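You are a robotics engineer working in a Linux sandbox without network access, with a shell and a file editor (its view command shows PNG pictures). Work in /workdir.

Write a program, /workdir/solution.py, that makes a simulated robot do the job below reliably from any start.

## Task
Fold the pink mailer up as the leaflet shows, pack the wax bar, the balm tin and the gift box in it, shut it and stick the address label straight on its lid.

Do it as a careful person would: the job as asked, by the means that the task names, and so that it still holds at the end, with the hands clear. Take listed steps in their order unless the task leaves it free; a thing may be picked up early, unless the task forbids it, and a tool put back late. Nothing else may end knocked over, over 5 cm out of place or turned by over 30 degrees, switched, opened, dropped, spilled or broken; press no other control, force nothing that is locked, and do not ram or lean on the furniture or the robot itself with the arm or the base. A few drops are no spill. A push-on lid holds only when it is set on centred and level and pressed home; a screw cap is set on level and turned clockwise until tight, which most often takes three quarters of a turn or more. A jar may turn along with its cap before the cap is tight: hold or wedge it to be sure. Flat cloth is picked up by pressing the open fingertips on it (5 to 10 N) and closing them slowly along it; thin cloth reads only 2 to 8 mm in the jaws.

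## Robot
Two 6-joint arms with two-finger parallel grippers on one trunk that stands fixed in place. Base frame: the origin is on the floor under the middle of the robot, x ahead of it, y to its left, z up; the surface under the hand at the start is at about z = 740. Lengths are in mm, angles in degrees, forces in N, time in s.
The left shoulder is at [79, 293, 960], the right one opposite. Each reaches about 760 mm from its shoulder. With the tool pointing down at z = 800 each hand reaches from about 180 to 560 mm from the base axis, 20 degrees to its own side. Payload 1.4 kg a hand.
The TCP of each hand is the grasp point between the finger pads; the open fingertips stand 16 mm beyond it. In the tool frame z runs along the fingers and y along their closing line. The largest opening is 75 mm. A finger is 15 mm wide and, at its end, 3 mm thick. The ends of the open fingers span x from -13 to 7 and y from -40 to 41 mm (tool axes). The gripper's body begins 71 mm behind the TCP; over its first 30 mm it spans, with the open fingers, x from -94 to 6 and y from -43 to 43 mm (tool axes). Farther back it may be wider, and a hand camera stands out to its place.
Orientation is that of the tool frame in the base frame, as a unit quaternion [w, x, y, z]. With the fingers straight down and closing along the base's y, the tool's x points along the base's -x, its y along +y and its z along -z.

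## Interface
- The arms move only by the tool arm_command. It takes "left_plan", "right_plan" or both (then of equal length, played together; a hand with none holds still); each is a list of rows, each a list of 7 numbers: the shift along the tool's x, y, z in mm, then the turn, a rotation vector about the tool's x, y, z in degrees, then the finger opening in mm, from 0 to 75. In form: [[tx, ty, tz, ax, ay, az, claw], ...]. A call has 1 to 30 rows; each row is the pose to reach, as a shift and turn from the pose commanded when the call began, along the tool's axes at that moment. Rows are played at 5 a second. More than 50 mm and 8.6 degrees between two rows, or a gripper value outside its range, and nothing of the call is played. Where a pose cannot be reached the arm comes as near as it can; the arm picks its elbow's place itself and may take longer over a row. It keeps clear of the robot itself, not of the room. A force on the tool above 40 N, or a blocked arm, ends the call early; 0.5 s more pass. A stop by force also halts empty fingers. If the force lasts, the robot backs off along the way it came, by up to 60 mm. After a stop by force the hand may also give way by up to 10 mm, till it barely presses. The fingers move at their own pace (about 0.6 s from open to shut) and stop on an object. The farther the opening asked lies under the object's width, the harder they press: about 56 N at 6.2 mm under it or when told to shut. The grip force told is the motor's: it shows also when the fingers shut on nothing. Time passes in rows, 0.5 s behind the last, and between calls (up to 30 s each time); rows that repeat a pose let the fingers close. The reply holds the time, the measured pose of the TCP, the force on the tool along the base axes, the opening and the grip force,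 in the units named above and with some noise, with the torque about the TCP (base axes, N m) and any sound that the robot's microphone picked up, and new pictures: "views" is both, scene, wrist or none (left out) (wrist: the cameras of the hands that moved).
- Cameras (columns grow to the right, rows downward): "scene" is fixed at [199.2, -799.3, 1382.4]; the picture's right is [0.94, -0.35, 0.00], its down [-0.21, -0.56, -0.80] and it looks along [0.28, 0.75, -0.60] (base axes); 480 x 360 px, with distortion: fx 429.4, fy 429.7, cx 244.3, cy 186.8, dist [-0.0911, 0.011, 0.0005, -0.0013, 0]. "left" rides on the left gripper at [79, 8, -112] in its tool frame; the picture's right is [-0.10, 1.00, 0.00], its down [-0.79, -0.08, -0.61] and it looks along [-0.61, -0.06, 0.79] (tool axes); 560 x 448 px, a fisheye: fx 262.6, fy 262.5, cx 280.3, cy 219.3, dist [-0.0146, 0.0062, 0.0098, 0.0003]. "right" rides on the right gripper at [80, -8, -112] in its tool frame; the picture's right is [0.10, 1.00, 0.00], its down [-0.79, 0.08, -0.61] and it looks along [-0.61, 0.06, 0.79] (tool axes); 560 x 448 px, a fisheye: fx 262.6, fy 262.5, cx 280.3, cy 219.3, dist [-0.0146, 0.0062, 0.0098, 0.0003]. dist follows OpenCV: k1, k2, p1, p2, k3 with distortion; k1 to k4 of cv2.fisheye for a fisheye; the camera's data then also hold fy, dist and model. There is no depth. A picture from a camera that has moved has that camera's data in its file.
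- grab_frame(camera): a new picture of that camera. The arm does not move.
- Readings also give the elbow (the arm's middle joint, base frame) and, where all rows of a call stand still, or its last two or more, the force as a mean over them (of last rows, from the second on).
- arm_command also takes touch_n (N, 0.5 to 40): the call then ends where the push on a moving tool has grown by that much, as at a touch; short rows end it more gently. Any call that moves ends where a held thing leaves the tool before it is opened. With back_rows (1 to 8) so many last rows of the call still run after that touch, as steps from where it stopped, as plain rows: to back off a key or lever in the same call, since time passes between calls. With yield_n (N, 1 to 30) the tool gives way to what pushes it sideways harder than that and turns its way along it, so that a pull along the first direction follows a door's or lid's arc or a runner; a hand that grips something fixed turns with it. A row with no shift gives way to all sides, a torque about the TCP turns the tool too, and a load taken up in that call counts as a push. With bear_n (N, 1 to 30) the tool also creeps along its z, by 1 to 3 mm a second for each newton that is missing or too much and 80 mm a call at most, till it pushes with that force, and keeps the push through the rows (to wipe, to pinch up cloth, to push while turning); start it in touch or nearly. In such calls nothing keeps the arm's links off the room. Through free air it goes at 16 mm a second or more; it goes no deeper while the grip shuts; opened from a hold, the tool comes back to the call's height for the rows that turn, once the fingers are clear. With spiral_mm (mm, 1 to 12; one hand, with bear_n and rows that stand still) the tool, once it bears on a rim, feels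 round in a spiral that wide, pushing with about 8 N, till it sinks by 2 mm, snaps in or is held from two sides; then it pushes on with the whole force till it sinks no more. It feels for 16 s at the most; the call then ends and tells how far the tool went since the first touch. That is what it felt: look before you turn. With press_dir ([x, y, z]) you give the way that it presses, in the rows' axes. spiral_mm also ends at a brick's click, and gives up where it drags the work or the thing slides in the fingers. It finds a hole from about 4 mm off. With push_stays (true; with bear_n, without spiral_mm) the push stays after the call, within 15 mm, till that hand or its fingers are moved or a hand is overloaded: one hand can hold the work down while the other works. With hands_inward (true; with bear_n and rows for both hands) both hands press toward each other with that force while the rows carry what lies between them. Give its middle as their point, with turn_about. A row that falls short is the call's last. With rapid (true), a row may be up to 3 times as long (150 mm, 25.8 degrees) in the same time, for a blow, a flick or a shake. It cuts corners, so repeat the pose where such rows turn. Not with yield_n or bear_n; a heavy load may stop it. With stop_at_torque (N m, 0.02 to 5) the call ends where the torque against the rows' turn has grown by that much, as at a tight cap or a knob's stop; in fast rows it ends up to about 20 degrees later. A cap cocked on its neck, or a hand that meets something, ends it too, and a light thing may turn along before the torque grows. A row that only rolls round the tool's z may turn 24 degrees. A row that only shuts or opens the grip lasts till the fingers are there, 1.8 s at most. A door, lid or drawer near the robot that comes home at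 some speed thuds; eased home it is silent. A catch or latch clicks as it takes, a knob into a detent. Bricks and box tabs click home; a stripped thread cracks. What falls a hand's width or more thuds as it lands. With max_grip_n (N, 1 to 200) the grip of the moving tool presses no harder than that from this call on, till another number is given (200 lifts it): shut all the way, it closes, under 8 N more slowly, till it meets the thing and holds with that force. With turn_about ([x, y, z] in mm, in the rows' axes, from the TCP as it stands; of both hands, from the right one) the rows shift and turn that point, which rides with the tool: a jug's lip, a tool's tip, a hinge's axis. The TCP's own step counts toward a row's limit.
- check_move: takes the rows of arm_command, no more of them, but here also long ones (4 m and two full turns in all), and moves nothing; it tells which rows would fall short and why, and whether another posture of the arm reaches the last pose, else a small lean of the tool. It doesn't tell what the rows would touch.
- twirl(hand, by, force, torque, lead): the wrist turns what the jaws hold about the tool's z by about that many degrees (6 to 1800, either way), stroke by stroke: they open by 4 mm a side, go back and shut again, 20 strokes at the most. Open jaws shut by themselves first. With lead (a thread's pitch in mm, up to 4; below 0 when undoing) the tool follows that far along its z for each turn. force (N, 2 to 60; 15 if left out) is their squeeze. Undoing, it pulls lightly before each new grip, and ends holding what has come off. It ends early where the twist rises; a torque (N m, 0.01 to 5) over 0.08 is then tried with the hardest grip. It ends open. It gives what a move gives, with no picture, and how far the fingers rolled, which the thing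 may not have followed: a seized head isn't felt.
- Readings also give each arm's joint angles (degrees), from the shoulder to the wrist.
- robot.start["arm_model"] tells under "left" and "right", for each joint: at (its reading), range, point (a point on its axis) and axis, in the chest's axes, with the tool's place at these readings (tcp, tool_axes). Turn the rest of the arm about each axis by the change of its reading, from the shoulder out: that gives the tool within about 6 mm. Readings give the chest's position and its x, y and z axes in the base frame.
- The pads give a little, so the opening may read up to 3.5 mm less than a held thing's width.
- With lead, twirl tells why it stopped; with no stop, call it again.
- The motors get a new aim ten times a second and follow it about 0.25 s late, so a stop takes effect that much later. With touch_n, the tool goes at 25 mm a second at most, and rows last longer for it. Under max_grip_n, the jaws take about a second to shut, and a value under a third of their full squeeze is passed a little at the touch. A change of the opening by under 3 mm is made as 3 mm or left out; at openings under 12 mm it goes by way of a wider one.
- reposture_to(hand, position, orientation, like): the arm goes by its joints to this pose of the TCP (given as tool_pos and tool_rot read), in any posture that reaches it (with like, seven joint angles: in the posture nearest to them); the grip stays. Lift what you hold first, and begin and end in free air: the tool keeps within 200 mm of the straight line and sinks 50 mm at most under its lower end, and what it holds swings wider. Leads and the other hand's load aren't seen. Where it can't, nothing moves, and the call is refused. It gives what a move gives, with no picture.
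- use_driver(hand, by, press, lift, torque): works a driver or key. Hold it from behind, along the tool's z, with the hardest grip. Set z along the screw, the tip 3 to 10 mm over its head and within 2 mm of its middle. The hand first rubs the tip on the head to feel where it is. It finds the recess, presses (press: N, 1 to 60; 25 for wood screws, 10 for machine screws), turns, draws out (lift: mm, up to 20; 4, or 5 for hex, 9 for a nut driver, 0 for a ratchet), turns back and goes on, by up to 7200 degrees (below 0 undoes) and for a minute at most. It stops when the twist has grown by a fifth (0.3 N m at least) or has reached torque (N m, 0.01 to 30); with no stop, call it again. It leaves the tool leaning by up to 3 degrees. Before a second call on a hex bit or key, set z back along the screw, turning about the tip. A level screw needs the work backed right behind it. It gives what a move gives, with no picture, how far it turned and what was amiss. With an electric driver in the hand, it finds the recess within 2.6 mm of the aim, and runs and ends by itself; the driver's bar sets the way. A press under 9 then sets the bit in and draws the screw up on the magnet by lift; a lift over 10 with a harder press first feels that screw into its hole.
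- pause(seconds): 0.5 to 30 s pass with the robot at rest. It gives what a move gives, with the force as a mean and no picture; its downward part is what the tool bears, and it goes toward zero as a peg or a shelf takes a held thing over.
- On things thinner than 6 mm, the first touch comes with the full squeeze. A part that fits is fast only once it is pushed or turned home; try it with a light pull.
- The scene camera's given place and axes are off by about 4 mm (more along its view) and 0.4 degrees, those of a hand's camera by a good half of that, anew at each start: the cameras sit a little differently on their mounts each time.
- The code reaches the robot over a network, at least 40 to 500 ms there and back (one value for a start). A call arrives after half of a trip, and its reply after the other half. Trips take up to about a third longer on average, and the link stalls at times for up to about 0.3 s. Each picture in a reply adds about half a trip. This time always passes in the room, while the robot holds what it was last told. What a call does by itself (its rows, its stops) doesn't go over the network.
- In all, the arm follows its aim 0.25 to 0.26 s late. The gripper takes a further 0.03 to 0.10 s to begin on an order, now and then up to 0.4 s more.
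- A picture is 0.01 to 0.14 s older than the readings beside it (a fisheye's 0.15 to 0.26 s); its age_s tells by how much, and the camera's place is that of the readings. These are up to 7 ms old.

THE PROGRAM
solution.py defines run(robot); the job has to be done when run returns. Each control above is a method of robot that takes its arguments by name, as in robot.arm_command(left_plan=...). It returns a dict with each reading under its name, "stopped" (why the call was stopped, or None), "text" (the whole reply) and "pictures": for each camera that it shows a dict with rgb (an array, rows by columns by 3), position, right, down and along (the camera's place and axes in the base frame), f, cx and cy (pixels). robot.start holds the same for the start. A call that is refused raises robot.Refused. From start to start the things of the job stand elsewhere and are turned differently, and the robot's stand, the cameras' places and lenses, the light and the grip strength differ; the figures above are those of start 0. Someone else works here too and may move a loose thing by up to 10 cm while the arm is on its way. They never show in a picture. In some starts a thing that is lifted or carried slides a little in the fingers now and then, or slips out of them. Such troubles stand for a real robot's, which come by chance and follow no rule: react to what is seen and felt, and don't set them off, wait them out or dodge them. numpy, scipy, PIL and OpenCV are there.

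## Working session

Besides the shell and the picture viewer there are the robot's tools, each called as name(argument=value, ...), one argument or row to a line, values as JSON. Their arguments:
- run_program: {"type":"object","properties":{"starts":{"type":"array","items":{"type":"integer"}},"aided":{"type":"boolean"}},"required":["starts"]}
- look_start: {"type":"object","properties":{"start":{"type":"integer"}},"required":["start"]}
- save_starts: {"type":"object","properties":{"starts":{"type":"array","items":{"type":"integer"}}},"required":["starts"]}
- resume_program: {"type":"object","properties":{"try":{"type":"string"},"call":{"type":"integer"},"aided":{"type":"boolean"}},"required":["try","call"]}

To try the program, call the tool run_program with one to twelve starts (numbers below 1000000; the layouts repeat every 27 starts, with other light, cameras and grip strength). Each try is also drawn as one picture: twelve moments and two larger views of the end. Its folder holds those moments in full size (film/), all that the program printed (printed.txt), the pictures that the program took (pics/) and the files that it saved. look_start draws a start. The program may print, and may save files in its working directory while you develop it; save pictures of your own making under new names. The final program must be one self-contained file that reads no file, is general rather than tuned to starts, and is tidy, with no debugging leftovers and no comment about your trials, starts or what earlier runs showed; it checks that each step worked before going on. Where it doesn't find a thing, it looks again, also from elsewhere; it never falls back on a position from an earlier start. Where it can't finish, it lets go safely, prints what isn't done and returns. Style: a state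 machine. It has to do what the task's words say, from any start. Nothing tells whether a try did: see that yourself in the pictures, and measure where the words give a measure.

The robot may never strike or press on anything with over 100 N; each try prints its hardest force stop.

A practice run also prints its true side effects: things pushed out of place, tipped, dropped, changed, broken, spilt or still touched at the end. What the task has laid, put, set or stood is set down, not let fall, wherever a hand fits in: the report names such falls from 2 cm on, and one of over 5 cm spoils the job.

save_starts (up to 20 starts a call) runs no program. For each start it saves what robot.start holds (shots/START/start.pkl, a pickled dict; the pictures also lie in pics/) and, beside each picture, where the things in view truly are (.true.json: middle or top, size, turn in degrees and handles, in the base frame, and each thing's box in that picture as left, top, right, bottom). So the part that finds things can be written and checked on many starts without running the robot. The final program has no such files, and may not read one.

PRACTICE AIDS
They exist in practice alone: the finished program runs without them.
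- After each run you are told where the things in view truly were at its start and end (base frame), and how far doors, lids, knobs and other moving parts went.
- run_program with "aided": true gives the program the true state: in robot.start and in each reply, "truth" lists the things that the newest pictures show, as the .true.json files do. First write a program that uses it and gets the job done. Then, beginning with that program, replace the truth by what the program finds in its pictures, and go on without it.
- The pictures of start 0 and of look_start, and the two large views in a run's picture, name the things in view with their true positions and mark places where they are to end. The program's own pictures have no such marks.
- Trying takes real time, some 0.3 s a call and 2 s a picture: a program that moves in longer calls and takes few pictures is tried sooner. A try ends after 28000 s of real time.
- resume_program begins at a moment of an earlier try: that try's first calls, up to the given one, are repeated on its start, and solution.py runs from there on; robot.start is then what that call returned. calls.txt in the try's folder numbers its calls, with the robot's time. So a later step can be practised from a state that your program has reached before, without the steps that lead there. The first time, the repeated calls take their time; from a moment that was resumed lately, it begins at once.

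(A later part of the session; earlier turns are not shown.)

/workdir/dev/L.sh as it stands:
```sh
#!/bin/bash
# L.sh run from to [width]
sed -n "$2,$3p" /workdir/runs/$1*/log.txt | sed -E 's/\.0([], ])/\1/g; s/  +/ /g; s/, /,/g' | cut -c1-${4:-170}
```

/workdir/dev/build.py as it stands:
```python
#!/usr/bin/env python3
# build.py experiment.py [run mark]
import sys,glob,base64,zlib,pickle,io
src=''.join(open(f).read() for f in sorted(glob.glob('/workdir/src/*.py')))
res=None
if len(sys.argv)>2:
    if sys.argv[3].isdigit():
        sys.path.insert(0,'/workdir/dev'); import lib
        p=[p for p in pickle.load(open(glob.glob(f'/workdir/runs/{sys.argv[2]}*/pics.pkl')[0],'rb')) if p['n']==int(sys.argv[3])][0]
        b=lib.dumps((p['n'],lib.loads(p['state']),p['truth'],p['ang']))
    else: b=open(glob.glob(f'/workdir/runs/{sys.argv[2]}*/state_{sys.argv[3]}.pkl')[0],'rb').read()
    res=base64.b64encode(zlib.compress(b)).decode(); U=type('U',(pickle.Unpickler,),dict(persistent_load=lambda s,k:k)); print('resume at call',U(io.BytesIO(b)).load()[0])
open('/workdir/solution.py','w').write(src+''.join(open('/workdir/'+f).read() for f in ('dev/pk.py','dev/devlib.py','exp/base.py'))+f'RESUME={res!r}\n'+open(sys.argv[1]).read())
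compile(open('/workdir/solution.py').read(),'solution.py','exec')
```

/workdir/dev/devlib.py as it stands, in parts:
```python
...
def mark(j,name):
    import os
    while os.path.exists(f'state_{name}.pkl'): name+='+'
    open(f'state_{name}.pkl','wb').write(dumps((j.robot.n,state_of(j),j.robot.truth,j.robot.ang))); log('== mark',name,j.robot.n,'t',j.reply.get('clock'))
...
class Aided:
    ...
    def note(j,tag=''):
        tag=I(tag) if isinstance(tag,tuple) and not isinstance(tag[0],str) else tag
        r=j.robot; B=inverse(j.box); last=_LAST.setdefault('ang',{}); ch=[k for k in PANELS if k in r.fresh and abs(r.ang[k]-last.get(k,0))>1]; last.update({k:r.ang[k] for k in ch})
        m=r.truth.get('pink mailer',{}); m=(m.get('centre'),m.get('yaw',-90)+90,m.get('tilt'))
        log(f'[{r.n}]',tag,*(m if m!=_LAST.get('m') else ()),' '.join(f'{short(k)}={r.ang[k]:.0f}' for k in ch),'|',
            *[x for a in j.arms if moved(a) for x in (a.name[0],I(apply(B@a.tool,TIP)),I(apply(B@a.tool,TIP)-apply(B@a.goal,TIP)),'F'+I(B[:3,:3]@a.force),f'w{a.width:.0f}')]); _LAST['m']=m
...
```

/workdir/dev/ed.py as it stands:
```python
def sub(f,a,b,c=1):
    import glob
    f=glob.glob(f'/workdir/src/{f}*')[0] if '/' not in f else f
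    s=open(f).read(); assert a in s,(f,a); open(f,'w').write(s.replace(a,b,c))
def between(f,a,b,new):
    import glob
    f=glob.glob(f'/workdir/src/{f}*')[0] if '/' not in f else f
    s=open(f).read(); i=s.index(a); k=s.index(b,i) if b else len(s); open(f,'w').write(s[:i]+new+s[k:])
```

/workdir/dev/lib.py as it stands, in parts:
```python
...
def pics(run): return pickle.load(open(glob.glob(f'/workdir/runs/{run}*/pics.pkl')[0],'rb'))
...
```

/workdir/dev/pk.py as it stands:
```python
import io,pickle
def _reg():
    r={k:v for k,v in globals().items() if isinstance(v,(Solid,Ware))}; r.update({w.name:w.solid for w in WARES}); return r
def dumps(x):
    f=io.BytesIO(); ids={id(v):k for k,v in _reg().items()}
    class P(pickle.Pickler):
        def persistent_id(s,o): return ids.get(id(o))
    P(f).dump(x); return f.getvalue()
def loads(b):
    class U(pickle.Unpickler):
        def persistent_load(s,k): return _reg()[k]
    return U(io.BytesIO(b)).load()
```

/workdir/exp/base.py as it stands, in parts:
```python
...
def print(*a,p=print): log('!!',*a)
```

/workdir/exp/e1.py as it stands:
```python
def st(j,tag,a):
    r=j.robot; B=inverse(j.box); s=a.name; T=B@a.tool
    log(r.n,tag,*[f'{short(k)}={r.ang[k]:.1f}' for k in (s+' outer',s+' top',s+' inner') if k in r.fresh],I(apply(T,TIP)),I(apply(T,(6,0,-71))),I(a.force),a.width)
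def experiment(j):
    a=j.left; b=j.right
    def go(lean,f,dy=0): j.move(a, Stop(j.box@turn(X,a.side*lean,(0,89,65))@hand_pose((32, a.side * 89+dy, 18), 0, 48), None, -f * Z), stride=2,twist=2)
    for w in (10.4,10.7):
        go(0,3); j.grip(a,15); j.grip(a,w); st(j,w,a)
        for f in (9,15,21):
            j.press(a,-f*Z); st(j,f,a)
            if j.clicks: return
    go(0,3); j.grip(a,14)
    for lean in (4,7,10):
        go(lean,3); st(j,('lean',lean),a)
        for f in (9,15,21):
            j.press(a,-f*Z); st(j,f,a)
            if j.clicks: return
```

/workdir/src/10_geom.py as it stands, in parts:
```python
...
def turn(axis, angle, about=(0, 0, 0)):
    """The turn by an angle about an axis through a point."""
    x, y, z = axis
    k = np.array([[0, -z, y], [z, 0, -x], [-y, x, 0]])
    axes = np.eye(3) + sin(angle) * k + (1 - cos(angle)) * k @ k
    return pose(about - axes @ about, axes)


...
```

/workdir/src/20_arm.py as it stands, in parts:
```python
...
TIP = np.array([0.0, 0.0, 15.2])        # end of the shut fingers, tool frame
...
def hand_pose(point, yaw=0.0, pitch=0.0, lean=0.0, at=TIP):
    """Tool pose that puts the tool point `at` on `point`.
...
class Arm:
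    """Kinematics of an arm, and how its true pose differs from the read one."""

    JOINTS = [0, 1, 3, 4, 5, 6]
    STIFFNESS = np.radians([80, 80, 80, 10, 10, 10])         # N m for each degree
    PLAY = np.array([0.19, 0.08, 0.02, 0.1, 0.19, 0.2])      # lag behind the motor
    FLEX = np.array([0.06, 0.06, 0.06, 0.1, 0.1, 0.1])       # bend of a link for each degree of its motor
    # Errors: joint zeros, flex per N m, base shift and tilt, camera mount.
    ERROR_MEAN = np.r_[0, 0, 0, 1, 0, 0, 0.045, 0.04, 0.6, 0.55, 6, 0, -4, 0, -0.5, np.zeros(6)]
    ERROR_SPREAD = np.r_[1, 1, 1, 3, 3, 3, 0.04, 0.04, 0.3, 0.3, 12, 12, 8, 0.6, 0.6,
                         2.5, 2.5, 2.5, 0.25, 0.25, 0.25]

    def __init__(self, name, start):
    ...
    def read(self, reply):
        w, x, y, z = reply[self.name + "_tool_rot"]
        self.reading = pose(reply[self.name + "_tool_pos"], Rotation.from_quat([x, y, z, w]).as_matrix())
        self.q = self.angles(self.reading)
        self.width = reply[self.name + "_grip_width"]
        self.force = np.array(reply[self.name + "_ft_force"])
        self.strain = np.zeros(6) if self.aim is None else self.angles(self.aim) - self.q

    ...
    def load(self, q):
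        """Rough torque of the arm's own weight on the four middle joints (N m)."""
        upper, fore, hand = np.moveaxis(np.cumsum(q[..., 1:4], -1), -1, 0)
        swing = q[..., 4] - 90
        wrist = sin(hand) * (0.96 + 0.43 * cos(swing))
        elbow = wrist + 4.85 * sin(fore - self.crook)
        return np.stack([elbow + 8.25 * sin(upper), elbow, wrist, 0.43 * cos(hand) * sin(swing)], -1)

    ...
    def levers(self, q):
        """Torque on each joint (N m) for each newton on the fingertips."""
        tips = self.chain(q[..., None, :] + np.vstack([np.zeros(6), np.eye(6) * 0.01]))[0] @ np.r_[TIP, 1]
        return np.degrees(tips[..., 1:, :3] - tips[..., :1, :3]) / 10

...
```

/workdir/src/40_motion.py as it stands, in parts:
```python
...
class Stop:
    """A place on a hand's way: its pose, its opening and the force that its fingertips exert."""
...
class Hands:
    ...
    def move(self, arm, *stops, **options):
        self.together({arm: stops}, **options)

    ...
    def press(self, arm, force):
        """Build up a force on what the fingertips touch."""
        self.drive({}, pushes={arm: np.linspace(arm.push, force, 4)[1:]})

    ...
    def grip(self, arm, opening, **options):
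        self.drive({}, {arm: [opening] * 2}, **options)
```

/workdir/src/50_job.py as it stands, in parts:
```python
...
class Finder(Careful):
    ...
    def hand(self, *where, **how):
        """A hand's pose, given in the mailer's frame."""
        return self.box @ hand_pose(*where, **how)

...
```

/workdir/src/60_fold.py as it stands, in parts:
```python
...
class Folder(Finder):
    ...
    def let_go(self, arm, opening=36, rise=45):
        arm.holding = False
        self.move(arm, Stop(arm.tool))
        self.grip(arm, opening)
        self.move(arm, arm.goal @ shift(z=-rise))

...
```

```bash
cd /workdir && dev/L.sh 059 1 40
```

```text
201 10.4 LO=90.1 LT=67.2 LI=112.4 (38,86,23) (-31,88,75) (3,1,5) 10.8
202 9 LO=90.1 LT=67.7 LI=112 (38,84,22) (-31,87,74) (3,0,12) 10.8
203 15 LO=90 LT=68.9 LI=110.4 (36,84,20) (-32,87,73) (4,0,18) 10.8
204 21 LO=89.9 LT=70 LI=109 (35,82,17) (-32,87,71) (7,-1,24) 10.5
207 10.7 LO=90 LT=68.2 LI=110.4 (32,90,21) (-35,91,75) (-1,0,-1) 10.8
208 9 LO=89.9 LT=69 LI=109.7 (33,87,20) (-34,89,74) (0,2,16) 11.2
209 15 LO=89.9 LT=69.3 LI=109.4 (31,87,18) (-36,89,73) (1,1,22) 11.2
210 21 LO=89.9 LT=69.5 LI=109.2 (29,85,14) (-37,88,69) (3,-2,26) 10.8
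213 ('lean',4) LO=89.9 LT=69.3 LI=109.3 (30,89,20) (-37,87,75) (-2,2,8) 14.6
214 9 LO=89.9 LT=69.3 LI=109.3 (31,87,21) (-37,86,75) (4,0,12) 14.6
215 15 LO=89.9 LT=69.3 LI=109.3 (29,87,19) (-39,86,73) (2,0,20) 14.6
216 21 LO=89.9 LT=69.4 LI=109.2 (28,86,15) (-39,86,70) (5,0,25) 14.3
217 ('lean',7) LO=89.9 LT=68.8 LI=109.9 (27,90,21) (-40,86,75) (0,1,0) 14.3
218 9 LO=90 LT=69.1 LI=110.1 (27,88,20) (-40,84,74) (0,2,17) 14.3
219 15 LO=89.9 LT=70 LI=109.2 (25,88,18) (-42,84,73) (0,1,24) 14.6
220 21 LO=89.9 LT=70.6 LI=108.7 (24,88,13) (-43,84,69) (2,0,27) 14.6
221 ('lean',10) LO=90 LT=69.6 LI=110.4 (26,91,20) (-41,85,75) (0,2,0) 14.6
222 9 LO=90 LT=69 LI=111 (27,89,20) (-40,84,74) (0,2,17) 14.9
223 15 LO=90 LT=69.3 LI=110.7 (26,88,19) (-41,82,73) (0,2,22) 15.2
224 21 LO=90 LT=69.8 LI=110.3 (23,90,13) (-43,84,69) (2,1,25) 15.2
== mark end 224 t 555.8
real 102.39 cpu 2.68 pics 0
```

```bash
cd /workdir && grep -B1 -A1 -H 'click' runs/0[0-5]*/log.txt | grep -v 'do not click' | grep -v '^--' | sed -E 's/runs.//; s/.log.txt//; s/\.0([], ])/\1/g; s/  +/ /g; s/, /,/g; s/\[[0-9]+,-?[0-9]+,7[0-9]+\]//' | grep -B1 -A1 'heard' | cut -c1-210 | head -50
```

```text
038_start13-[166] harder | l (35,89,18) (3,0,3) F(1,0,28) w9
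038_start13: ! 167 heard: click,click
038_start13-[167] loose LT=90 LI=89 | l (34,87,15) (2,-2,0) F(3,-2,31) w13
039_start13-tight [90,69.9,110.2] [-6.3 -0.9 26.8] 8.6 49.8 [ 37.1 -84. 31.5]
039_start13: ! 199 heard: click,click
039_start13-loose [90.4,94,86.3] [-1.4 -3.4 26.8] 14.3 8.6 [ 26.1 -86.3 17.2]
040_start13-tight [89.8,76.3,104] [-2.3 0.8 19.6] 8.6 49.9 [ 31.4 -87.5 21.1]
040_start13: ! 205 heard: click,click
040_start13-loose [89.9,88.7,91.5] [-0.3 -0.5 21.8] 12.6 0.2 [ 31. -86.3 19.3]
054_start8-[256] pinched LI=114 | l (56,85,52) (25,-3,27) F(2,1,4) w9
054_start8: ! 261 heard: click,click
054_start8-[261] 12  1 0 LT=88 LI=92 RFE=90 RBE=90 | l (40,86,23) (8,-3,5) F(3,2,16) w13
```

```bash
cd /workdir && python3 - <<'E'
import sys; sys.path.insert(0,'dev')
from ed import *
sub('20',"@ np.r_[TIP, 1]\n","@ np.r_[self.contact, 1]\n")
sub('20',"    JOINTS = [0, 1, 3, 4, 5, 6]\n","    contact = TIP       # where the hand bears on things\n    JOINTS = [0, 1, 3, 4, 5, 6]\n")
s=open('exp/e1.py').read()
s=s[:s.index('def experiment')].replace("(s+' outer'","('front','back',s+' outer'")+'''def experiment(j):
    a=j.left; b=j.right
    a.contact=np.array([6,0,-71.])
    j.grip(a,10.7)
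    for f in (18,24,28,31,33):
        j.press(a,-f*Z); st(j,f,a)
        if j.clicks: return
        if np.linalg.norm(a.force)>33: break
    j.press(a,-3*Z); j.let_go(b); st(j,'free',a)
    for f in (18,24,28,31,33):
        j.press(a,-f*Z); st(j,f,a)
        if j.clicks: return
        if np.linalg.norm(a.force)>33: break
    for f in (15,20,24):
        j.press(a,-f*Z); j.grip(a,0); st(j,'tight',a); j.grip(a,13); st(j,'loose',a)
        if j.clicks: return
'''
open('exp/e1.py','w').write(s)
E
python3 dev/build.py exp/e1.py 057 on
```

```text
resume at call 198
```

resume_program(
  try="057_start5",
  call=198,
  aided=true,
)

```text
start 5: the program ran to its end; ended at 554 s after 24 calls; force stops 0; side effects: order box left roll is still touched; picture: runs/060_start5/film.png
truly, at the start (base frame, mm): pink mailer middle [426.0, -121.0, 741.0], turned -109.0 degrees; wax bar middle [521.0, 218.0, 753.0], turned -119.0 degrees; pink mailer inside top [430.0, -123.0, 743.0], turned -109.0 degrees; balm tin middle [442.0, 256.0, 753.0], turned -108.0 degrees; gift box middle [601.0, 180.0, 753.0], turned -112.0 degrees; address label middle [473.0, -466.0, 815.0], turned -75.0 degrees; label feeder middle [510.0, -456.0, 777.0], turned -75.0 degrees; pink mailer right inner wall middle [363.0, -308.0, 741.0], turned to 0.0 degrees (shut 90.0, open 0.0); pink mailer right wall top middle [375.0, -275.0, 741.0], turned to 0.0 degrees (shut 90.0, open 0.0); pink mailer right outer wall middle [386.0, -241.0, 741.0], turned to -0.0 degrees (shut 90.0, open 0.0); pink mailer right back ear middle [473.0, -258.0, 741.0], turned to 0.0 degrees (shut 90.0, open 0.0); pink mailer right front ear middle [306.0, -203.0, 741.0], turned to -0.0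 degrees (shut 90.0, open 0.0); orange t-shirt middle [661.0, -669.0, 770.0], its own corners (two of the hem, then the upper outer ends) [[673.0, -701.0, 749.0], [679.0, -675.0, 741.0], [748.0, -611.0, 741.0], [562.0, -696.0, 742.0]], the middle of its top edge [645.0, -626.0, 742.0], 22% lying open; pink mailer right lid wing middle [560.0, -278.0, 741.0], turned to 0.0 degrees (shut 90.0, open 0.0); order tray middle [521.0, 218.0, 744.0], turned -116.0 degrees
truly, at the end (base frame, mm): pink mailer middle [410.0, -13.0, 744.0], turned -90.0 degrees; wax bar middle [521.0, 218.0, 753.0], turned -119.0 degrees; balm tin middle [442.0, 256.0, 753.0], turned -108.0 degrees; gift box middle [601.0, 180.0, 753.0], turned -112.0 degrees; address label middle [473.0, -466.0, 815.0], turned -75.0 degrees; pink mailer left back ear middle [446.0, 78.0, 776.0], turned to 89.5 degrees (shut 90.0, open 0.0); pink mailer right front ear middle [375.0, -105.0, 779.0], turned to 82.7 degrees (shut 90.0, open 0.0); pink mailer left outer wall middle [411.0, 81.0, 774.0], turned to 89.8 degrees (shut 90.0, open 0.0); pink mailer left inner wall middle [411.0, 74.0, 777.0], turned to 109.1 degrees (shut 90.0, open 0.0); pink mailer left wall top middle [411.0, 79.0, 808.0], turned to 69.7 degrees (shut 90.0, open 0.0); pink mailer left front ear middle [376.0, 78.0, 775.0], turned to 89.5 degrees (shut 90.0, open 0.0); pink mailer right outer wall middle [410.0, -137.0, 757.0], turned to 19.5 degrees (shut 90.0, open 0.0); pink mailer right back ear middle [447.0, -110.0, 780.0], turned to 72.6 degrees (shut 90.0, open 0.0); pink mailer right wall top middle [409.0, -170.0, 770.0], turned to 0.7 degrees (shut 90.0, open 0.0); pink mailer back wall middle [471.0, -13.0, 776.0],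 turned to 82.4 degrees (shut 90.0, open 0.0); pink mailer front wall middle [351.0, -12.0, 776.0], turned to 85.1 degrees (shut 90.0, open 0.0)
truly, parts that move: pink mailer right inner wall turns from 90 (shut) to 0 (open) degrees: 0 at the start, 0 to 1 on the way, 1 at the end; pink mailer right wall top turns from 90 (shut) to 0 (open) degrees: 0 at the start, 0 to 1 on the way, 0.7 at the end; pink mailer right outer wall turns from 90 (shut) to 0 (open) degrees: -0 at the start, -0 to 21.3 on the way, 19.5 at the end; pink mailer right back ear turns from 90 (shut) to 0 (open) degrees: 0 at the start, 0 to 91.1 on the way, 72.6 at the end; pink mailer right front ear turns from 90 (shut) to 0 (open) degrees: -0 at the start, -0 to 91 on the way, 82.7 at the end; pink mailer right lid wing turns from 90 (shut) to 0 (open) degrees: 0 at the start, 0 to 0 on the way, 0 at the end; pink mailer left wall top turns from 90 (shut) to 0 (open) degrees: 64.7 at the start, 60.8 to 71.2 on the way, 69.7 at the end; pink mailer left inner wall turns from 90 (shut) to 0 (open) degrees: 115.1 at the start, 107.5 to 115.1 on the way, 109.1 at the end
```

```bash
cd /workdir && dev/L.sh 060 1 40
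```

```text
200 18 front=91.1 back=84.8 LO=90 LT=68.6 LI=111 (38,86,21) (-31,88,73) (1,0,21) 10.8
201 24 front=91.1 back=84.8 LO=89.9 LT=69.9 LI=109.7 (36,85,17) (-33,87,70) (2,0,24) 10.8
202 28 front=91.1 back=84.8 LO=89.9 LT=70.5 LI=109.1 (36,85,16) (-33,87,69) (4,-1,26) 10.8
203 31 front=91.1 back=84.8 LO=89.9 LT=70.9 LI=108.7 (36,84,16) (-33,87,68) (4,-1,28) 10.8
204 33 front=91.1 back=84.8 LO=89.9 LT=71.2 LI=108.4 (36,83,16) (-32,86,69) (4,-1,28) 10.8
208 free front=91.2 back=82.1 LO=90 LT=67.1 LI=110.9 (38,87,23) (-31,88,75) (0,-1,1) 10.8
209 18 front=91.2 back=82.2 LO=89.9 LT=68.7 LI=109.6 (37,86,21) (-32,87,73) (2,-2,17) 10.8
210 24 front=91.2 back=82.3 LO=89.9 LT=69.4 LI=109 (37,85,19) (-32,87,72) (1,-1,25) 10.8
211 28 front=91.2 back=82.3 LO=89.9 LT=69.5 LI=108.9 (36,84,16) (-33,86,69) (3,-1,26) 10.8
212 31 front=91.2 back=82.3 LO=89.9 LT=69.5 LI=108.8 (35,83,16) (-33,85,69) (4,-1,28) 10.8
213 33 front=91.2 back=82.4 LO=89.9 LT=69.5 LI=108.8 (36,83,16) (-33,85,69) (4,-3,30) 10.8
215 tight front=91.2 back=82.4 LO=90 LT=69.5 LI=110.5 (38,86,23) (-31,87,75) (0,-1,10) 8.7
216 loose front=85.9 back=82.4 LO=89.9 LT=69.4 LI=109.3 (38,86,23) (-31,86,75) (0,-1,10) 13.3
218 tight front=85.8 back=82.3 LO=90 LT=68 LI=112 (37,87,20) (-32,88,72) (1,0,23) 8.4
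219 loose front=85.5 back=82.3 LO=89.9 LT=69.7 LI=107.9 (36,86,20) (-33,87,73) (2,-1,21) 12.4
221 tight front=85.2 back=82.4 LO=89.9 LT=70 LI=110 (35,86,18) (-33,87,70) (2,-1,24) 8.7
222 loose front=85.1 back=82.4 LO=89.8 LT=69.7 LI=109.1 (36,85,19) (-33,86,71) (2,-2,24) 12.4
== mark end 222 t 554.1
real 82.9 cpu 2.24 pics 0
```

```bash
cd /workdir && python3 - <<'E'
s=open('exp/e1.py').read()
s=s[:s.index('def experiment')].replace("('front','back',s+' outer'","(s+' outer'")+'''def experiment(j):
    a=j.left; b=j.right
    a.contact=np.array([6,0,-71.])
    def go(lean,f,w,y,fy=0): j.move(a, Stop(j.box@turn(X,a.side*lean,(0,89,68))@hand_pose((34, a.side * y, 20), 0, 50), w, -f * Z+fy*Y), stride=2,twist=2)
    go(0,3,40,95-20); st(j,'wide',a)
    for f in (8,12,16,20,24,28):
        j.press(a,-f*Z); st(j,f,a)
    go(0,3,40,75); st(j,'off',a); go(0,3,13,89); j.grip(a,0); st(j,'tight',a); j.grip(a,13); mark(j,'pre')
    go(8,3,22,89); st(j,'lean',a)
    for fy in (1,2.5,4):
        go(8,3,22,89,fy); st(j,('fy',fy),a)
        for f in (12,18,24,30):
            j.press(a,-f*Z+fy*Y); st(j,f,a)
            if j.clicks: return
'''
open('exp/e1.py','w').write(s)
E
python3 dev/build.py exp/e1.py 057 on
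```

```text
resume at call 198
```

resume_program(
  try="057_start5",
  call=198,
  aided=true,
)

```text
start 5: the program ran to its end; ended at 561 s after 27 calls; force stops 0; side effects: order box right front ear is still touched; order box right back ear is still touched; order box left inner is still touched; order box left roll is still touched; picture: runs/061_start5/film.png
truly, at the start (base frame, mm): pink mailer middle [426.0, -121.0, 741.0], turned -109.0 degrees; wax bar middle [521.0, 218.0, 753.0], turned -119.0 degrees; pink mailer inside top [430.0, -123.0, 743.0], turned -109.0 degrees; balm tin middle [442.0, 256.0, 753.0], turned -108.0 degrees; gift box middle [601.0, 180.0, 753.0], turned -112.0 degrees; address label middle [473.0, -466.0, 815.0], turned -75.0 degrees; label feeder middle [510.0, -456.0, 777.0], turned -75.0 degrees; pink mailer right inner wall middle [363.0, -308.0, 741.0], turned to 0.0 degrees (shut 90.0, open 0.0); pink mailer right wall top middle [375.0, -275.0, 741.0], turned to 0.0 degrees (shut 90.0, open 0.0); pink mailer right outer wall middle [386.0, -241.0, 741.0], turned to -0.0 degrees (shut 90.0, open 0.0); pink mailer right back ear middle [473.0, -258.0, 741.0], turned to 0.0 degrees (shut 90.0, open 0.0); pink mailer right front ear middle [306.0, -203.0, 741.0], turned to -0.0 degrees (shut 90.0, open 0.0); orange t-shirt middle [661.0, -669.0, 770.0], its own corners (two of the hem, then the upper outer ends) [[673.0, -701.0, 749.0], [679.0, -675.0, 741.0], [748.0, -611.0, 741.0], [562.0, -696.0, 742.0]], the middle of its top edge [645.0, -626.0, 742.0], 22% lying open; pink mailer right lid wing middle [560.0, -278.0, 741.0], turned to 0.0 degrees (shut 90.0, open 0.0); order tray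 middle [521.0, 218.0, 744.0], turned -116.0 degrees
truly, at the end (base frame, mm): pink mailer middle [408.0, -13.0, 741.0], turned -91.0 degrees; wax bar middle [521.0, 218.0, 753.0], turned -119.0 degrees; balm tin middle [442.0, 256.0, 753.0], turned -108.0 degrees; gift box middle [601.0, 180.0, 753.0], turned -112.0 degrees; address label middle [473.0, -466.0, 815.0], turned -75.0 degrees; pink mailer left back ear middle [444.0, 77.0, 775.0], turned to 89.5 degrees (shut 90.0, open 0.0); pink mailer left outer wall middle [409.0, 80.0, 774.0], turned to 89.6 degrees (shut 90.0, open 0.0); pink mailer left inner wall middle [409.0, 71.0, 777.0], turned to 103.3 degrees (shut 90.0, open 0.0); pink mailer right front ear middle [376.0, -102.0, 772.0], turned to 90.8 degrees (shut 90.0, open 0.0); pink mailer right outer wall middle [406.0, -137.0, 753.0], turned to 21.3 degrees (shut 90.0, open 0.0); pink mailer left wall top middle [409.0, 77.0, 808.0], turned to 71.2 degrees (shut 90.0, open 0.0); pink mailer right back ear middle [441.0, -103.0, 775.0], turned to 90.8 degrees (shut 90.0, open 0.0); pink mailer left front ear middle [379.0, 78.0, 772.0], turned to 89.5 degrees (shut 90.0, open 0.0); pink mailer right wall top middle [406.0, -170.0, 766.0], turned to 1.0 degrees (shut 90.0, open 0.0); pink mailer back wall middle [467.0, -14.0, 774.0], turned to 84.8 degrees (shut 90.0, open 0.0); pink mailer left lid wing middle [477.0, 92.0, 861.0], turned to 0.0 degrees (shut 90.0, open 0.0)
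truly, parts that move: pink mailer right inner wall turns from 90 (shut) to 0 (open) degrees: 0 at the start, 0 to 1 on the way, 1 at the end; pink mailer right wall top turns from 90 (shut) to 0 (open) degrees: 0 at the start, 0 to 1 on the way, 1 at the end; pink mailer right outer wall turns from 90 (shut) to 0 (open) degrees: -0 at the start, -0 to 21.3 on the way, 21.3 at the end; pink mailer right back ear turns from 90 (shut) to 0 (open) degrees: 0 at the start, 0 to 91.2 on the way, 90.8 at the end; pink mailer right front ear turns from 90 (shut) to 0 (open) degrees: -0 at the start, -0 to 91 on the way, 90.8 at the end; pink mailer right lid wing turns from 90 (shut) to 0 (open) degrees: 0 at the start, 0 to 0 on the way, 0 at the end; pink mailer left wall top turns from 90 (shut) to 0 (open) degrees: 64.7 at the start, 60.8 to 75.4 on the way, 71.2 at the end; pink mailer left inner wall turns from 90 (shut) to 0 (open) degrees: 115.1 at the start, 81.6 to 115.1 on the way, 103.3 at the end
```

```bash
cd /workdir && dev/L.sh 061 1 40
```

```text
199 wide LO=89.3 LT=63 LI=93.2 (39,81,26) (-32,79,75) (-1,3,8) 38.8
200 8 LO=89.6 LT=64.2 LI=91.9 (40,78,26) (-31,77,75) (3,0,11) 38.4
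201 12 LO=89.5 LT=67.4 LI=88.8 (40,77,26) (-31,76,74) (3,0,13) 38.4
202 16 LO=89.3 LT=72 LI=84.3 (38,78,24) (-33,77,73) (3,-1,17) 38.4
203 20 LO=89.2 LT=74.1 LI=82.4 (38,77,23) (-33,76,72) (0,0,22) 38.4
204 24 LO=89.1 LT=74.8 LI=81.9 (37,77,20) (-34,76,69) (3,0,23) 38.4
205 28 LO=88.9 LT=75.4 LI=81.6 (36,77,18) (-34,76,68) (5,-2,26) 38.4
206 off LO=89.9 LT=63.9 LI=85.9 (34,74,27) (-37,73,76) (0,0,-1) 37.5
208 tight LO=90 LT=69.4 LI=110.7 (35,88,24) (-35,89,74) (-1,-1,4) 8.4
== mark pre 209 t 539.0
210 lean LO=89.5 LT=70.7 LI=103.2 (35,86,24) (-36,82,74) (0,0,5) 22.3
211 ('fy',1) LO=89.5 LT=70.8 LI=103.2 (35,87,24) (-35,83,73) (0,-2,4) 22.3
212 12 LO=89.5 LT=71.5 LI=102.5 (36,87,23) (-35,82,73) (0,-2,16) 22.3
213 18 LO=89.5 LT=71.6 LI=102.4 (34,86,22) (-36,82,72) (-1,-2,19) 22.3
214 24 LO=89.5 LT=71.7 LI=102.3 (33,86,18) (-37,82,68) (0,-2,26) 22.3
215 30 LO=89.5 LT=71.8 LI=102.2 (32,85,17) (-38,81,68) (1,-4,28) 22.3
216 ('fy',2.5) LO=89.5 LT=71.5 LI=102.4 (35,87,23) (-35,83,74) (-1,-2,0) 22.3
217 12 LO=89.5 LT=71.5 LI=102.6 (35,86,23) (-35,82,73) (1,-4,15) 22.3
218 18 LO=89.5 LT=71.5 LI=102.5 (33,87,21) (-37,83,72) (1,-3,20) 22.3
219 24 LO=89.5 LT=71.6 LI=102.4 (33,86,18) (-37,83,69) (0,-3,24) 22.3
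220 30 LO=89.5 LT=71.7 LI=102.4 (33,85,17) (-37,82,68) (1,-5,27) 22.3
221 ('fy',4) LO=89.5 LT=71.2 LI=103 (33,88,23) (-37,85,74) (0,-5,-1) 22.6
222 12 LO=89.6 LT=71.1 LI=103.4 (33,87,23) (-37,84,73) (0,-3,16) 22.3
223 18 LO=89.6 LT=71.1 LI=103.3 (32,88,21) (-38,84,72) (-3,-3,22) 22.6
224 24 LO=89.6 LT=71.2 LI=103.3 (31,88,17) (-39,84,68) (0,-4,26) 22.6
225 30 LO=89.6 LT=71.2 LI=103.3 (31,86,17) (-39,83,68) (0,-3,30) 22.6
== mark end 225 t 560.6
real 115.92 cpu 2.37 pics 0
```

```bash
cd /workdir && python3 - <<'E'
s=open('exp/e1.py').read()
s=s[:s.index('def experiment')].replace("(s+' outer'","('front','back',s+' outer'")+'''def experiment(j):
    a=j.left; b=j.right
    a.contact=np.array([6,0,-71.])
    def go(lean,f,w,y,fy=0): j.move(a, Stop(j.box@turn(X,a.side*lean,(0,89,68))@hand_pose((34, a.side * y, 20), 0, 50), w, -f * Z+fy*Y), stride=2,twist=2)
    go(0,0,40,95-20); j.move(b,Stop(b.tool)); j.grip(b,12); j.move(b,Stop(j.hand((8,-88,5),0,29),12,-8*Z),stride=3); st(j,'wide',a)
    for f in (8,12,16,20,24,28,32):
        j.press(a,-f*Z); st(j,f,a)
    go(0,3,40,75); st(j,'off',a); mark(j,'pre')
    for w in (25,15,10.5): go(0,3,w,95-w/2); st(j,w,a)
    for f in (8,14,20):
        j.press(a,-f*Z); st(j,f,a)
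        if j.clicks: return
    for f in (3,10,16,22):
        j.press(a,-f*Z); j.grip(a,0); st(j,'tight',a); j.grip(a,13); st(j,'loose',a)
        if j.clicks: return
'''
open('exp/e1.py','w').write(s)
E
python3 dev/build.py exp/e1.py 057 on
```

```text
resume at call 198
```

resume_program(
  try="057_start5",
  call=198,
  aided=true,
)

```text
start 5: the program ran to its end; ended at 568 s after 30 calls; force stops 0; side effects: order box is still touched; order box right front ear is still touched; order box right back ear is still touched; order box right side is still touched; order box left side is still touched; order box left inner is still touched; picture: runs/062_start5/film.png
truly, at the start (base frame, mm): pink mailer middle [426.0, -121.0, 741.0], turned -109.0 degrees; wax bar middle [521.0, 218.0, 753.0], turned -119.0 degrees; pink mailer inside top [430.0, -123.0, 743.0], turned -109.0 degrees; balm tin middle [442.0, 256.0, 753.0], turned -108.0 degrees; gift box middle [601.0, 180.0, 753.0], turned -112.0 degrees; address label middle [473.0, -466.0, 815.0], turned -75.0 degrees; label feeder middle [510.0, -456.0, 777.0], turned -75.0 degrees; pink mailer right inner wall middle [363.0, -308.0, 741.0], turned to 0.0 degrees (shut 90.0, open 0.0); pink mailer right wall top middle [375.0, -275.0, 741.0], turned to 0.0 degrees (shut 90.0, open 0.0); pink mailer right outer wall middle [386.0, -241.0, 741.0], turned to -0.0 degrees (shut 90.0, open 0.0); pink mailer right back ear middle [473.0, -258.0, 741.0], turned to 0.0 degrees (shut 90.0, open 0.0); pink mailer right front ear middle [306.0, -203.0, 741.0], turned to -0.0 degrees (shut 90.0, open 0.0); orange t-shirt middle [661.0, -669.0, 770.0], its own corners (two of the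 hem, then the upper outer ends) [[673.0, -701.0, 749.0], [679.0, -675.0, 741.0], [748.0, -611.0, 741.0], [562.0, -696.0, 742.0]], the middle of its top edge [645.0, -626.0, 742.0], 22% lying open; pink mailer right lid wing middle [560.0, -278.0, 741.0], turned to 0.0 degrees (shut 90.0, open 0.0); order tray middle [521.0, 218.0, 744.0], turned -116.0 degrees
truly, at the end (base frame, mm): pink mailer middle [409.0, -14.0, 741.0], turned -90.0 degrees; wax bar middle [521.0, 218.0, 753.0], turned -119.0 degrees; balm tin middle [442.0, 256.0, 753.0], turned -108.0 degrees; gift box middle [601.0, 180.0, 753.0], turned -112.0 degrees; address label middle [473.0, -466.0, 815.0], turned -75.0 degrees; pink mailer left back ear middle [445.0, 76.0, 776.0], turned to 89.5 degrees (shut 90.0, open 0.0); pink mailer left inner wall middle [409.0, 71.0, 777.0], turned to 108.2 degrees (shut 90.0, open 0.0); pink mailer left outer wall middle [409.0, 79.0, 774.0], turned to 89.7 degrees (shut 90.0, open 0.0); pink mailer right front ear middle [374.0, -105.0, 774.0], turned to 86.9 degrees (shut 90.0, open 0.0); pink mailer left wall top middle [409.0, 76.0, 808.0], turned to 67.7 degrees (shut 90.0, open 0.0); pink mailer right outer wall middle [408.0, -140.0, 743.0], turned to 3.4 degrees (shut 90.0, open 0.0); pink mailer right back ear middle [444.0, -106.0, 776.0], turned to 87.1 degrees (shut 90.0, open 0.0); pink mailer left front ear middle [376.0, 76.0, 774.0], turned to 89.5 degrees (shut 90.0, open 0.0); pink mailer right wall top middle [408.0, -176.0, 746.0], turned to 0.9 degrees (shut 90.0, open 0.0); pink mailer back wall middle [470.0, -15.0, 774.0], turned to 82.1 degrees (shut 90.0, open 0.0); pink mailer left lid wing middle [483.0, 91.0, 860.0], turned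 to 0.0 degrees (shut 90.0, open 0.0)
truly, parts that move: pink mailer right inner wall turns from 90 (shut) to 0 (open) degrees: 0 at the start, 0 to 1 on the way, 1 at the end; pink mailer right wall top turns from 90 (shut) to 0 (open) degrees: 0 at the start, 0 to 1 on the way, 0.9 at the end; pink mailer right outer wall turns from 90 (shut) to 0 (open) degrees: -0 at the start, -0 to 21.3 on the way, 3.4 at the end; pink mailer right back ear turns from 90 (shut) to 0 (open) degrees: 0 at the start, 0 to 91.2 on the way, 87.1 at the end; pink mailer right front ear turns from 90 (shut) to 0 (open) degrees: -0 at the start, -0 to 91.1 on the way, 86.9 at the end; pink mailer right lid wing turns from 90 (shut) to 0 (open) degrees: 0 at the start, 0 to 0 on the way, 0 at the end; pink mailer left wall top turns from 90 (shut) to 0 (open) degrees: 64.7 at the start, 46.6 to 67.7 on the way, 67.7 at the end; pink mailer left inner wall turns from 90 (shut) to 0 (open) degrees: 115.1 at the start, 91.5 to 123.9 on the way, 108.2 at the end
```

```bash
cd /workdir && dev/L.sh 062 1 40
```

```text
202 wide front=86.7 back=77.5 LO=88.7 LT=52 LI=96.6 (40,73,27) (-31,72,76) (1,2,2) 38.8
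203 8 front=86.7 back=77.5 LO=88.7 LT=51.9 LI=96.8 (40,70,28) (-31,70,76) (4,0,9) 38.4
204 12 front=86.6 back=77.5 LO=88.7 LT=52 LI=96.7 (40,69,27) (-32,69,76) (4,0,12) 38.4
205 16 front=86.6 back=77.5 LO=88.7 LT=52.4 LI=96.6 (39,69,26) (-32,70,75) (1,-2,17) 38.4
206 20 front=86.5 back=77.5 LO=88.7 LT=52.8 LI=96.2 (38,69,25) (-33,70,74) (1,-3,21) 38.1
207 24 front=86.4 back=77.6 LO=88.7 LT=54.2 LI=95.4 (38,70,22) (-33,71,71) (0,-3,24) 38.1
208 28 front=86.4 back=77.7 LO=88.7 LT=55.5 LI=94.5 (37,69,20) (-34,70,69) (3,-2,26) 38.1
209 32 front=86.3 back=77.9 LO=88.5 LT=56.5 LI=91.7 (38,68,20) (-33,70,70) (4,-6,28) 40.6
210 off front=86.2 back=77.7 LO=89.1 LT=52.6 LI=97.3 (33,75,27) (-37,75,77) (-1,0,1) 37.2
== mark pre 210 t 541.2
211 25 front=86.1 back=78 LO=89.4 LT=49.2 LI=110.6 (35,80,27) (-36,80,77) (-1,0,4) 25.7
212 15 front=86 back=78.5 LO=90.1 LT=46.6 LI=122.1 (35,84,27) (-35,85,76) (-2,0,4) 16.7
213 10.5 front=86 back=79.4 LO=90.3 LT=48.3 LI=123.3 (36,85,26) (-35,87,76) (-1,0,2) 13.9
214 8 front=86 back=79.9 LO=90.4 LT=49.9 LI=123.9 (36,84,26) (-35,86,76) (-2,-2,11) 12.4
215 14 front=86 back=80.2 LO=90.4 LT=52 LI=122.8 (36,83,25) (-35,85,75) (-1,-2,18) 11.8
216 20 front=86 back=80.5 LO=90.4 LT=54 LI=121.8 (34,84,24) (-36,86,74) (-2,-3,24) 11.2
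218 tight front=86 back=80.8 LO=90.4 LT=57 LI=122.4 (36,88,26) (-35,89,76) (-1,-2,-1) 8.4
219 loose front=86 back=80.9 LO=90.3 LT=56.2 LI=119.8 (36,87,26) (-34,88,76) (-1,-1,1) 13.3
221 tight front=86 back=81.4 LO=90.3 LT=62.4 LI=117.3 (36,85,25) (-34,87,75) (-2,1,17) 8.4
222 loose front=85.9 back=81.5 LO=89.9 LT=62.4 LI=113.1 (36,84,25) (-34,86,75) (-1,0,14) 12.7
224 tight front=85.9 back=81.8 LO=90.2 LT=64.7 LI=115.1 (36,84,24) (-35,86,74) (-1,1,19) 8.4
225 loose front=85.9 back=81.8 LO=89.8 LT=64.4 LI=111.3 (36,83,24) (-35,85,74) (-1,-2,18) 12.4
227 tight front=85.6 back=82 LO=90.1 LT=67.1 LI=112.8 (34,84,22) (-36,86,72) (-2,0,25) 8.4
228 loose front=85.6 back=82.1 LO=89.7 LT=67.7 LI=108.2 (34,83,22) (-36,85,72) (0,-3,23) 12.4
== mark end 228 t 568.2
real 132.22 cpu 2.31 pics 0
```

```bash
cd /workdir && python3 - <<'E'
import pickle,glob
for r in ('040','041','047','050','054_start8'):
    p=pickle.load(open(glob.glob(f'runs/{r}*/pics.pkl')[0],'rb'))[-1]
    print(r,{k:round(v,1) for k,v in p['ang'].items() if k in('front','back','left top','right top','left inner','right inner','left outer')})
E
grep -n -B8 -A3 'heard' runs/040*/log.txt | sed -E 's/\.0([], ])/\1/g; s/  +/ /g; s/, /,/g' | cut -c1-150;  grep -n -B7 -A2 'heard' runs/038*/log.txt | sed -E 's/\.0([], ])/\1/g; s/  +/ /g; s/, /,/g' | cut -c1-150
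```

```text
040 {'left inner': 89.7, 'left top': 90.7, 'left outer': 90.0, 'right inner': 91.5, 'front': 89.4, 'right top': 87.9, 'back': 89.4}
041 {'left inner': 89.8, 'left top': 89.6, 'left outer': 89.6, 'right inner': 91.5, 'front': 89.2, 'right top': 87.8, 'back': 89.3}
047 {'left inner': 90.9, 'left top': 88.5, 'left outer': 89.6, 'right inner': 90.5, 'front': 89.5, 'right top': 88.9, 'back': 89.7}
050 {'left inner': 90.9, 'left top': 88.5, 'left outer': 89.6, 'right inner': 90.5, 'front': 89.3, 'right top': 88.8, 'back': 91.1}
054_start8 {'front': 91.2, 'left inner': 92.4, 'left top': 88.0, 'left outer': 89.6, 'right top': 0.7, 'back': 86.1, 'right inner': 0.7}
10-pinched [90,70.3,109.8] [ 0.6 2.3 -2. ] 8.6 49.9 [ 34.7 -89.7 31.3]
11-tight [90,69.9,110.2] [-2.5 0.6 12.9] 8.4 50.2 [ 31.6 -88.1 22.2]
12-loose [90.3,69.2,109.5] [-3.2 -3.1 17.1] 12.6 1.4 [ 31.7 -86.6 22. ]
13-tight [90,70.3,109.8] [-2.8 1.6 12.8] 8.4 49.7 [ 31.9 -87.4 22.2]
14-loose [90.3,69.2,109.5] [-2.4 -2. 17.4] 12.6 0.8 [ 32. -86.2 22. ]
15-tight [90,68.9,111.1] [-1.4 -0.4 19.9] 8.6 50.6 [ 31.5 -86.6 21.8]
16-loose [89.9,70.3,107] [-2.3 -3.6 23.6] 12.6 0.8 [ 31.3 -85.7 21.5]
17-tight [89.8,76.3,104] [-2.3 0.8 19.6] 8.6 49.9 [ 31.4 -87.5 21.1]
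18: ! 205 heard: click,click
19-loose [89.9,88.7,91.5] [-0.3 -0.5 21.8] 12.6 0.2 [ 31. -86.3 19.3]
20-[210] seen [400.5 7.5] 2.78 front=89 back=89 LFE=90 LO=90 LT=91 LI=90 RFE=90 RBE=90 RO=90 RT=88 RI=92
21-== mark folded 210 t 511.1
4-[160] 16 LT=70 LI=105 | l (36,85,23) (4,-4,7) F(0,-1,11) w14
5-[161] 15 [400,3,742] 2 0 | l (34,87,20) (2,-2,5) F(-2,0,25) w14
6-[163] pinched [399,3,741] 2 0 LI=109 | l (35,89,19) (3,0,4) F(-4,0,24) w9
7-['stopped','text','clock','left_tool_pos','left_tool_rot','left_ft_force','left_mean force','left_moment','left_grip_width','left_grip_force','left_
8-[164] loose | l (34,88,18) (2,-1,3) F(-2,-1,26) w13
9-[165] tight LT=72 LI=108 | l (34,89,18) (2,0,3) F(-2,1,24) w9
10-[166] harder | l (35,89,18) (3,0,3) F(1,0,28) w9
11: ! 167 heard: click,click
12-[167] loose LT=90 LI=89 | l (34,87,15) (2,-2,0) F(3,-2,31) w13
13-[171] seen [400.5 6.6] 2.21 front=91 back=87 LFE=90 LBE=90 LO=90 LT=90 LI=89 RFE=90 RBE=90 RO=29 RT=1 RI=1
```

```bash
cd /workdir && python3 - <<'E'
s=open('exp/e1.py').read()
s=s.replace("j.move(b,Stop(b.tool)); j.grip(b,12); j.move(b,Stop(j.hand((8,-88,5),0,29),12,-8*Z),stride=3); st(j,'wide',a)",
"""j.move(b,Stop(b.tool)); j.grip(b,12); j.move(b,Stop(j.hand((22,-90,26),0,25),12),stride=5); j.grip(b,0); st(j,'took',a)
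    for z in range(24,8,-2):
        j.move(b,Stop(j.hand((22+(z-26)*0.6,-90,z),0,25+(26-z)),0,-6*Z),stride=2)
        if j.robot.ang['back']>87.5: break
    st(j,z,a)""")
open('exp/e1.py','w').write(s)
E
python3 dev/build.py exp/e1.py 057 on
```

```text
resume at call 198
```

resume_program(
  try="057_start5",
  call=198,
  aided=true,
)

```text
start 5: the program ran to its end; ended at 586 s after 45 calls; force stops 0; side effects: order box right front ear is still touched; order box right back ear is still touched; order box left side is still touched; order box left inner is still touched; order box left roll is still touched; picture: runs/063_start5/film.png
truly, at the start (base frame, mm): pink mailer middle [426.0, -121.0, 741.0], turned -109.0 degrees; wax bar middle [521.0, 218.0, 753.0], turned -119.0 degrees; pink mailer inside top [430.0, -123.0, 743.0], turned -109.0 degrees; balm tin middle [442.0, 256.0, 753.0], turned -108.0 degrees; gift box middle [601.0, 180.0, 753.0], turned -112.0 degrees; address label middle [473.0, -466.0, 815.0], turned -75.0 degrees; label feeder middle [510.0, -456.0, 777.0], turned -75.0 degrees; pink mailer right inner wall middle [363.0, -308.0, 741.0], turned to 0.0 degrees (shut 90.0, open 0.0); pink mailer right wall top middle [375.0, -275.0, 741.0], turned to 0.0 degrees (shut 90.0, open 0.0); pink mailer right outer wall middle [386.0, -241.0, 741.0], turned to -0.0 degrees (shut 90.0, open 0.0); pink mailer right back ear middle [473.0, -258.0, 741.0], turned to 0.0 degrees (shut 90.0, open 0.0); pink mailer right front ear middle [306.0, -203.0, 741.0], turned to -0.0 degrees (shut 90.0, open 0.0); orange t-shirt middle [661.0, -669.0, 770.0], its own corners (two of the hem, then the upper outer ends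) [[673.0, -701.0, 749.0], [679.0, -675.0, 741.0], [748.0, -611.0, 741.0], [562.0, -696.0, 742.0]], the middle of its top edge [645.0, -626.0, 742.0], 22% lying open; pink mailer right lid wing middle [560.0, -278.0, 741.0], turned to 0.0 degrees (shut 90.0, open 0.0); order tray middle [521.0, 218.0, 744.0], turned -116.0 degrees
truly, at the end (base frame, mm): pink mailer middle [410.0, -12.0, 742.0], turned -92.0 degrees; wax bar middle [521.0, 218.0, 753.0], turned -119.0 degrees; balm tin middle [442.0, 256.0, 753.0], turned -108.0 degrees; gift box middle [601.0, 180.0, 753.0], turned -112.0 degrees; address label middle [473.0, -466.0, 815.0], turned -75.0 degrees; pink mailer left back ear middle [450.0, 76.0, 777.0], turned to 90.0 degrees (shut 90.0, open 0.0); pink mailer right back ear middle [443.0, -105.0, 777.0], turned to 87.1 degrees (shut 90.0, open 0.0); pink mailer left outer wall middle [413.0, 81.0, 775.0], turned to 90.3 degrees (shut 90.0, open 0.0); pink mailer left inner wall middle [413.0, 74.0, 779.0], turned to 119.9 degrees (shut 90.0, open 0.0); pink mailer left wall top middle [413.0, 78.0, 809.0], turned to 56.8 degrees (shut 90.0, open 0.0); pink mailer right outer wall middle [405.0, -136.0, 754.0], turned to 21.1 degrees (shut 90.0, open 0.0); pink mailer right front ear middle [373.0, -105.0, 774.0], turned to 79.1 degrees (shut 90.0, open 0.0); pink mailer left front ear middle [381.0, 79.0, 774.0], turned to 89.9 degrees (shut 90.0, open 0.0); pink mailer right wall top middle [403.0, -169.0, 767.0], turned to 0.9 degrees (shut 90.0, open 0.0); pink mailer back wall middle [471.0, -14.0, 775.0], turned to 80.6 degrees (shut 90.0, open 0.0); pink mailer right inner wall middle [402.0, -201.0, 781.0], turned to 1.0 degrees (shut 90.0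, open 0.0)
truly, parts that move: pink mailer right inner wall turns from 90 (shut) to 0 (open) degrees: 0 at the start, 0 to 1 on the way, 1 at the end; pink mailer right wall top turns from 90 (shut) to 0 (open) degrees: 0 at the start, 0 to 1 on the way, 0.9 at the end; pink mailer right outer wall turns from 90 (shut) to 0 (open) degrees: -0 at the start, -0 to 21.3 on the way, 21.1 at the end; pink mailer right back ear turns from 90 (shut) to 0 (open) degrees: 0 at the start, 0 to 91.2 on the way, 87.1 at the end; pink mailer right front ear turns from 90 (shut) to 0 (open) degrees: -0 at the start, -0 to 91.1 on the way, 79.1 at the end; pink mailer right lid wing turns from 90 (shut) to 0 (open) degrees: 0 at the start, 0 to 0 on the way, 0 at the end; pink mailer left wall top turns from 90 (shut) to 0 (open) degrees: 64.7 at the start, 49.5 to 65.9 on the way, 56.8 at the end; pink mailer left inner wall turns from 90 (shut) to 0 (open) degrees: 115.1 at the start, 84.4 to 123.8 on the way, 119.9 at the end
```

```bash
cd /workdir && dev/L.sh 063 1 40
```

```text
203 took front=86 back=78.3 LO=88.6 LT=56 LI=93.2 (39,74,26) (-32,74,76) (-1,1,2) 38.4
211 10 front=83.6 back=80.9 LO=88.3 LT=59 LI=91.9 (42,72,29) (-30,71,77) (0,2,2) 38.4
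212 8 front=85.4 back=79.9 LO=88.4 LT=58.5 LI=91.8 (42,69,29) (-30,69,76) (4,-1,10) 38.1
213 12 front=85.4 back=79.8 LO=88.4 LT=58.8 LI=91.5 (41,69,28) (-31,69,76) (4,-3,12) 38.1
214 16 front=85.4 back=79.6 LO=88.5 LT=61 LI=89.5 (40,70,26) (-32,70,74) (3,-3,16) 38.1
215 20 front=86 back=79.4 LO=88.5 LT=63.9 LI=87.3 (41,71,25) (-31,71,73) (3,-2,19) 37.5
216 24 front=86.6 back=79.3 LO=88.4 LT=64 LI=84.7 (40,68,24) (-32,69,72) (4,-3,23) 40.3
217 28 front=86.6 back=79.2 LO=88.4 LT=64.2 LI=84.4 (38,67,21) (-33,68,69) (4,-4,25) 40.3
218 32 front=86.6 back=79.2 LO=88.4 LT=64.4 LI=84.4 (38,66,20) (-33,68,69) (6,-4,29) 40.3
219 off front=86.6 back=79 LO=88.5 LT=58.1 LI=90 (34,74,27) (-37,75,76) (-1,1,0) 40.6
== mark pre 219 t 553.5
 ! 220 stopped in row 5 (left hand): the held thing left the tool; the commanded pose is now the measured one
223 25 front=87.1 back=78.8 LO=89.3 LT=52.4 LI=109.2 (36,81,26) (-35,81,76) (0,-2,4) 24.8
224 15 front=87.1 back=79.1 LO=89.6 LT=52.3 LI=115.2 (36,84,26) (-34,85,76) (-2,-1,3) 18.3
225 10.5 front=87.1 back=79.4 LO=90.2 LT=50 LI=121.9 (36,85,27) (-34,87,76) (1,-2,5) 13.9
226 8 front=86.6 back=79.7 LO=90.4 LT=49.5 LI=123.8 (37,84,27) (-34,86,76) (-1,0,12) 12.7
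227 14 front=86.6 back=79.9 LO=90.4 LT=50.6 LI=123.6 (36,84,26) (-34,85,76) (0,-1,17) 12.1
228 20 front=86.6 back=80 LO=90.4 LT=51.9 LI=123.2 (35,84,24) (-36,86,74) (-1,-1,24) 11.8
 ! 229 stopped in row 3 (left hand): the held thing left the tool; the commanded pose is now the measured one
233 tight front=86.6 back=80.3 LO=90.5 LT=56.2 LI=123.1 (37,89,26) (-34,90,76) (-1,-1,2) 8.4
234 loose front=86.6 back=80.2 LO=90.4 LT=54.1 LI=121.7 (37,88,27) (-34,89,76) (-1,0,0) 11.5
236 tight front=86.6 back=80.4 LO=90.5 LT=56.3 LI=123.1 (38,87,26) (-33,88,76) (-2,2,14) 8.4
237 loose front=86.6 back=80.5 LO=90.4 LT=54.6 LI=121.3 (38,85,26) (-33,87,76) (-2,2,15) 11.5
239 tight front=87.1 back=80.5 LO=90.4 LT=57.1 LI=122.3 (37,85,25) (-34,87,75) (0,0,20) 8.4
240 loose front=87.1 back=80.5 LO=90.4 LT=55.8 LI=120.6 (37,85,25) (-34,87,75) (-1,0,20) 11.5
242 tight front=87.1 back=80.6 LO=90.4 LT=57.7 LI=121.7 (34,87,20) (-36,89,71) (0,3,26) 8.4
243 loose front=87.1 back=80.6 LO=90.3 LT=56.8 LI=119.9 (35,86,21) (-35,88,72) (-1,0,26) 11.2
== mark end 243 t 585.5
real 201.58 cpu 2.54 pics 0
```

```bash
cd /workdir && python3 - <<'E'
s=open('exp/e1.py').read()
s=s[:s.index('def experiment')]+'''def experiment(j):
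    a=j.left; b=j.right
    a.contact=np.array([6,0,-71.])
    def go(lean,f,w,y,fy=0): j.move(a, Stop(j.box@turn(X,a.side*lean,(0,89,68))@hand_pose((34, a.side * y, 20), 0, 50), w, -f * Z+fy*Y), stride=2,twist=2)
    go(0,0,40,95-20); j.grip(b,0,max_grip_n=10); j.move(b,Stop(j.hand((4.5,-90,3),0,29),0,-18*Z),stride=2); st(j,'wide',a); j.note()
    for f in (10,15,20,25,30):
        j.press(a,-f*Z); st(j,f,a)
    go(0,3,40,75); st(j,'off',a); mark(j,'pre')
    go(0,3,12,89); st(j,12,a)
    for f in (3,10,16,22,26):
        j.press(a,-f*Z); j.grip(a,0); st(j,'tight',a); j.grip(a,13); st(j,'loose',a)
        if j.clicks: return
'''
open('exp/e1.py','w').write(s)
E
python3 dev/build.py exp/e1.py 057 on
```

```text
resume at call 198
```

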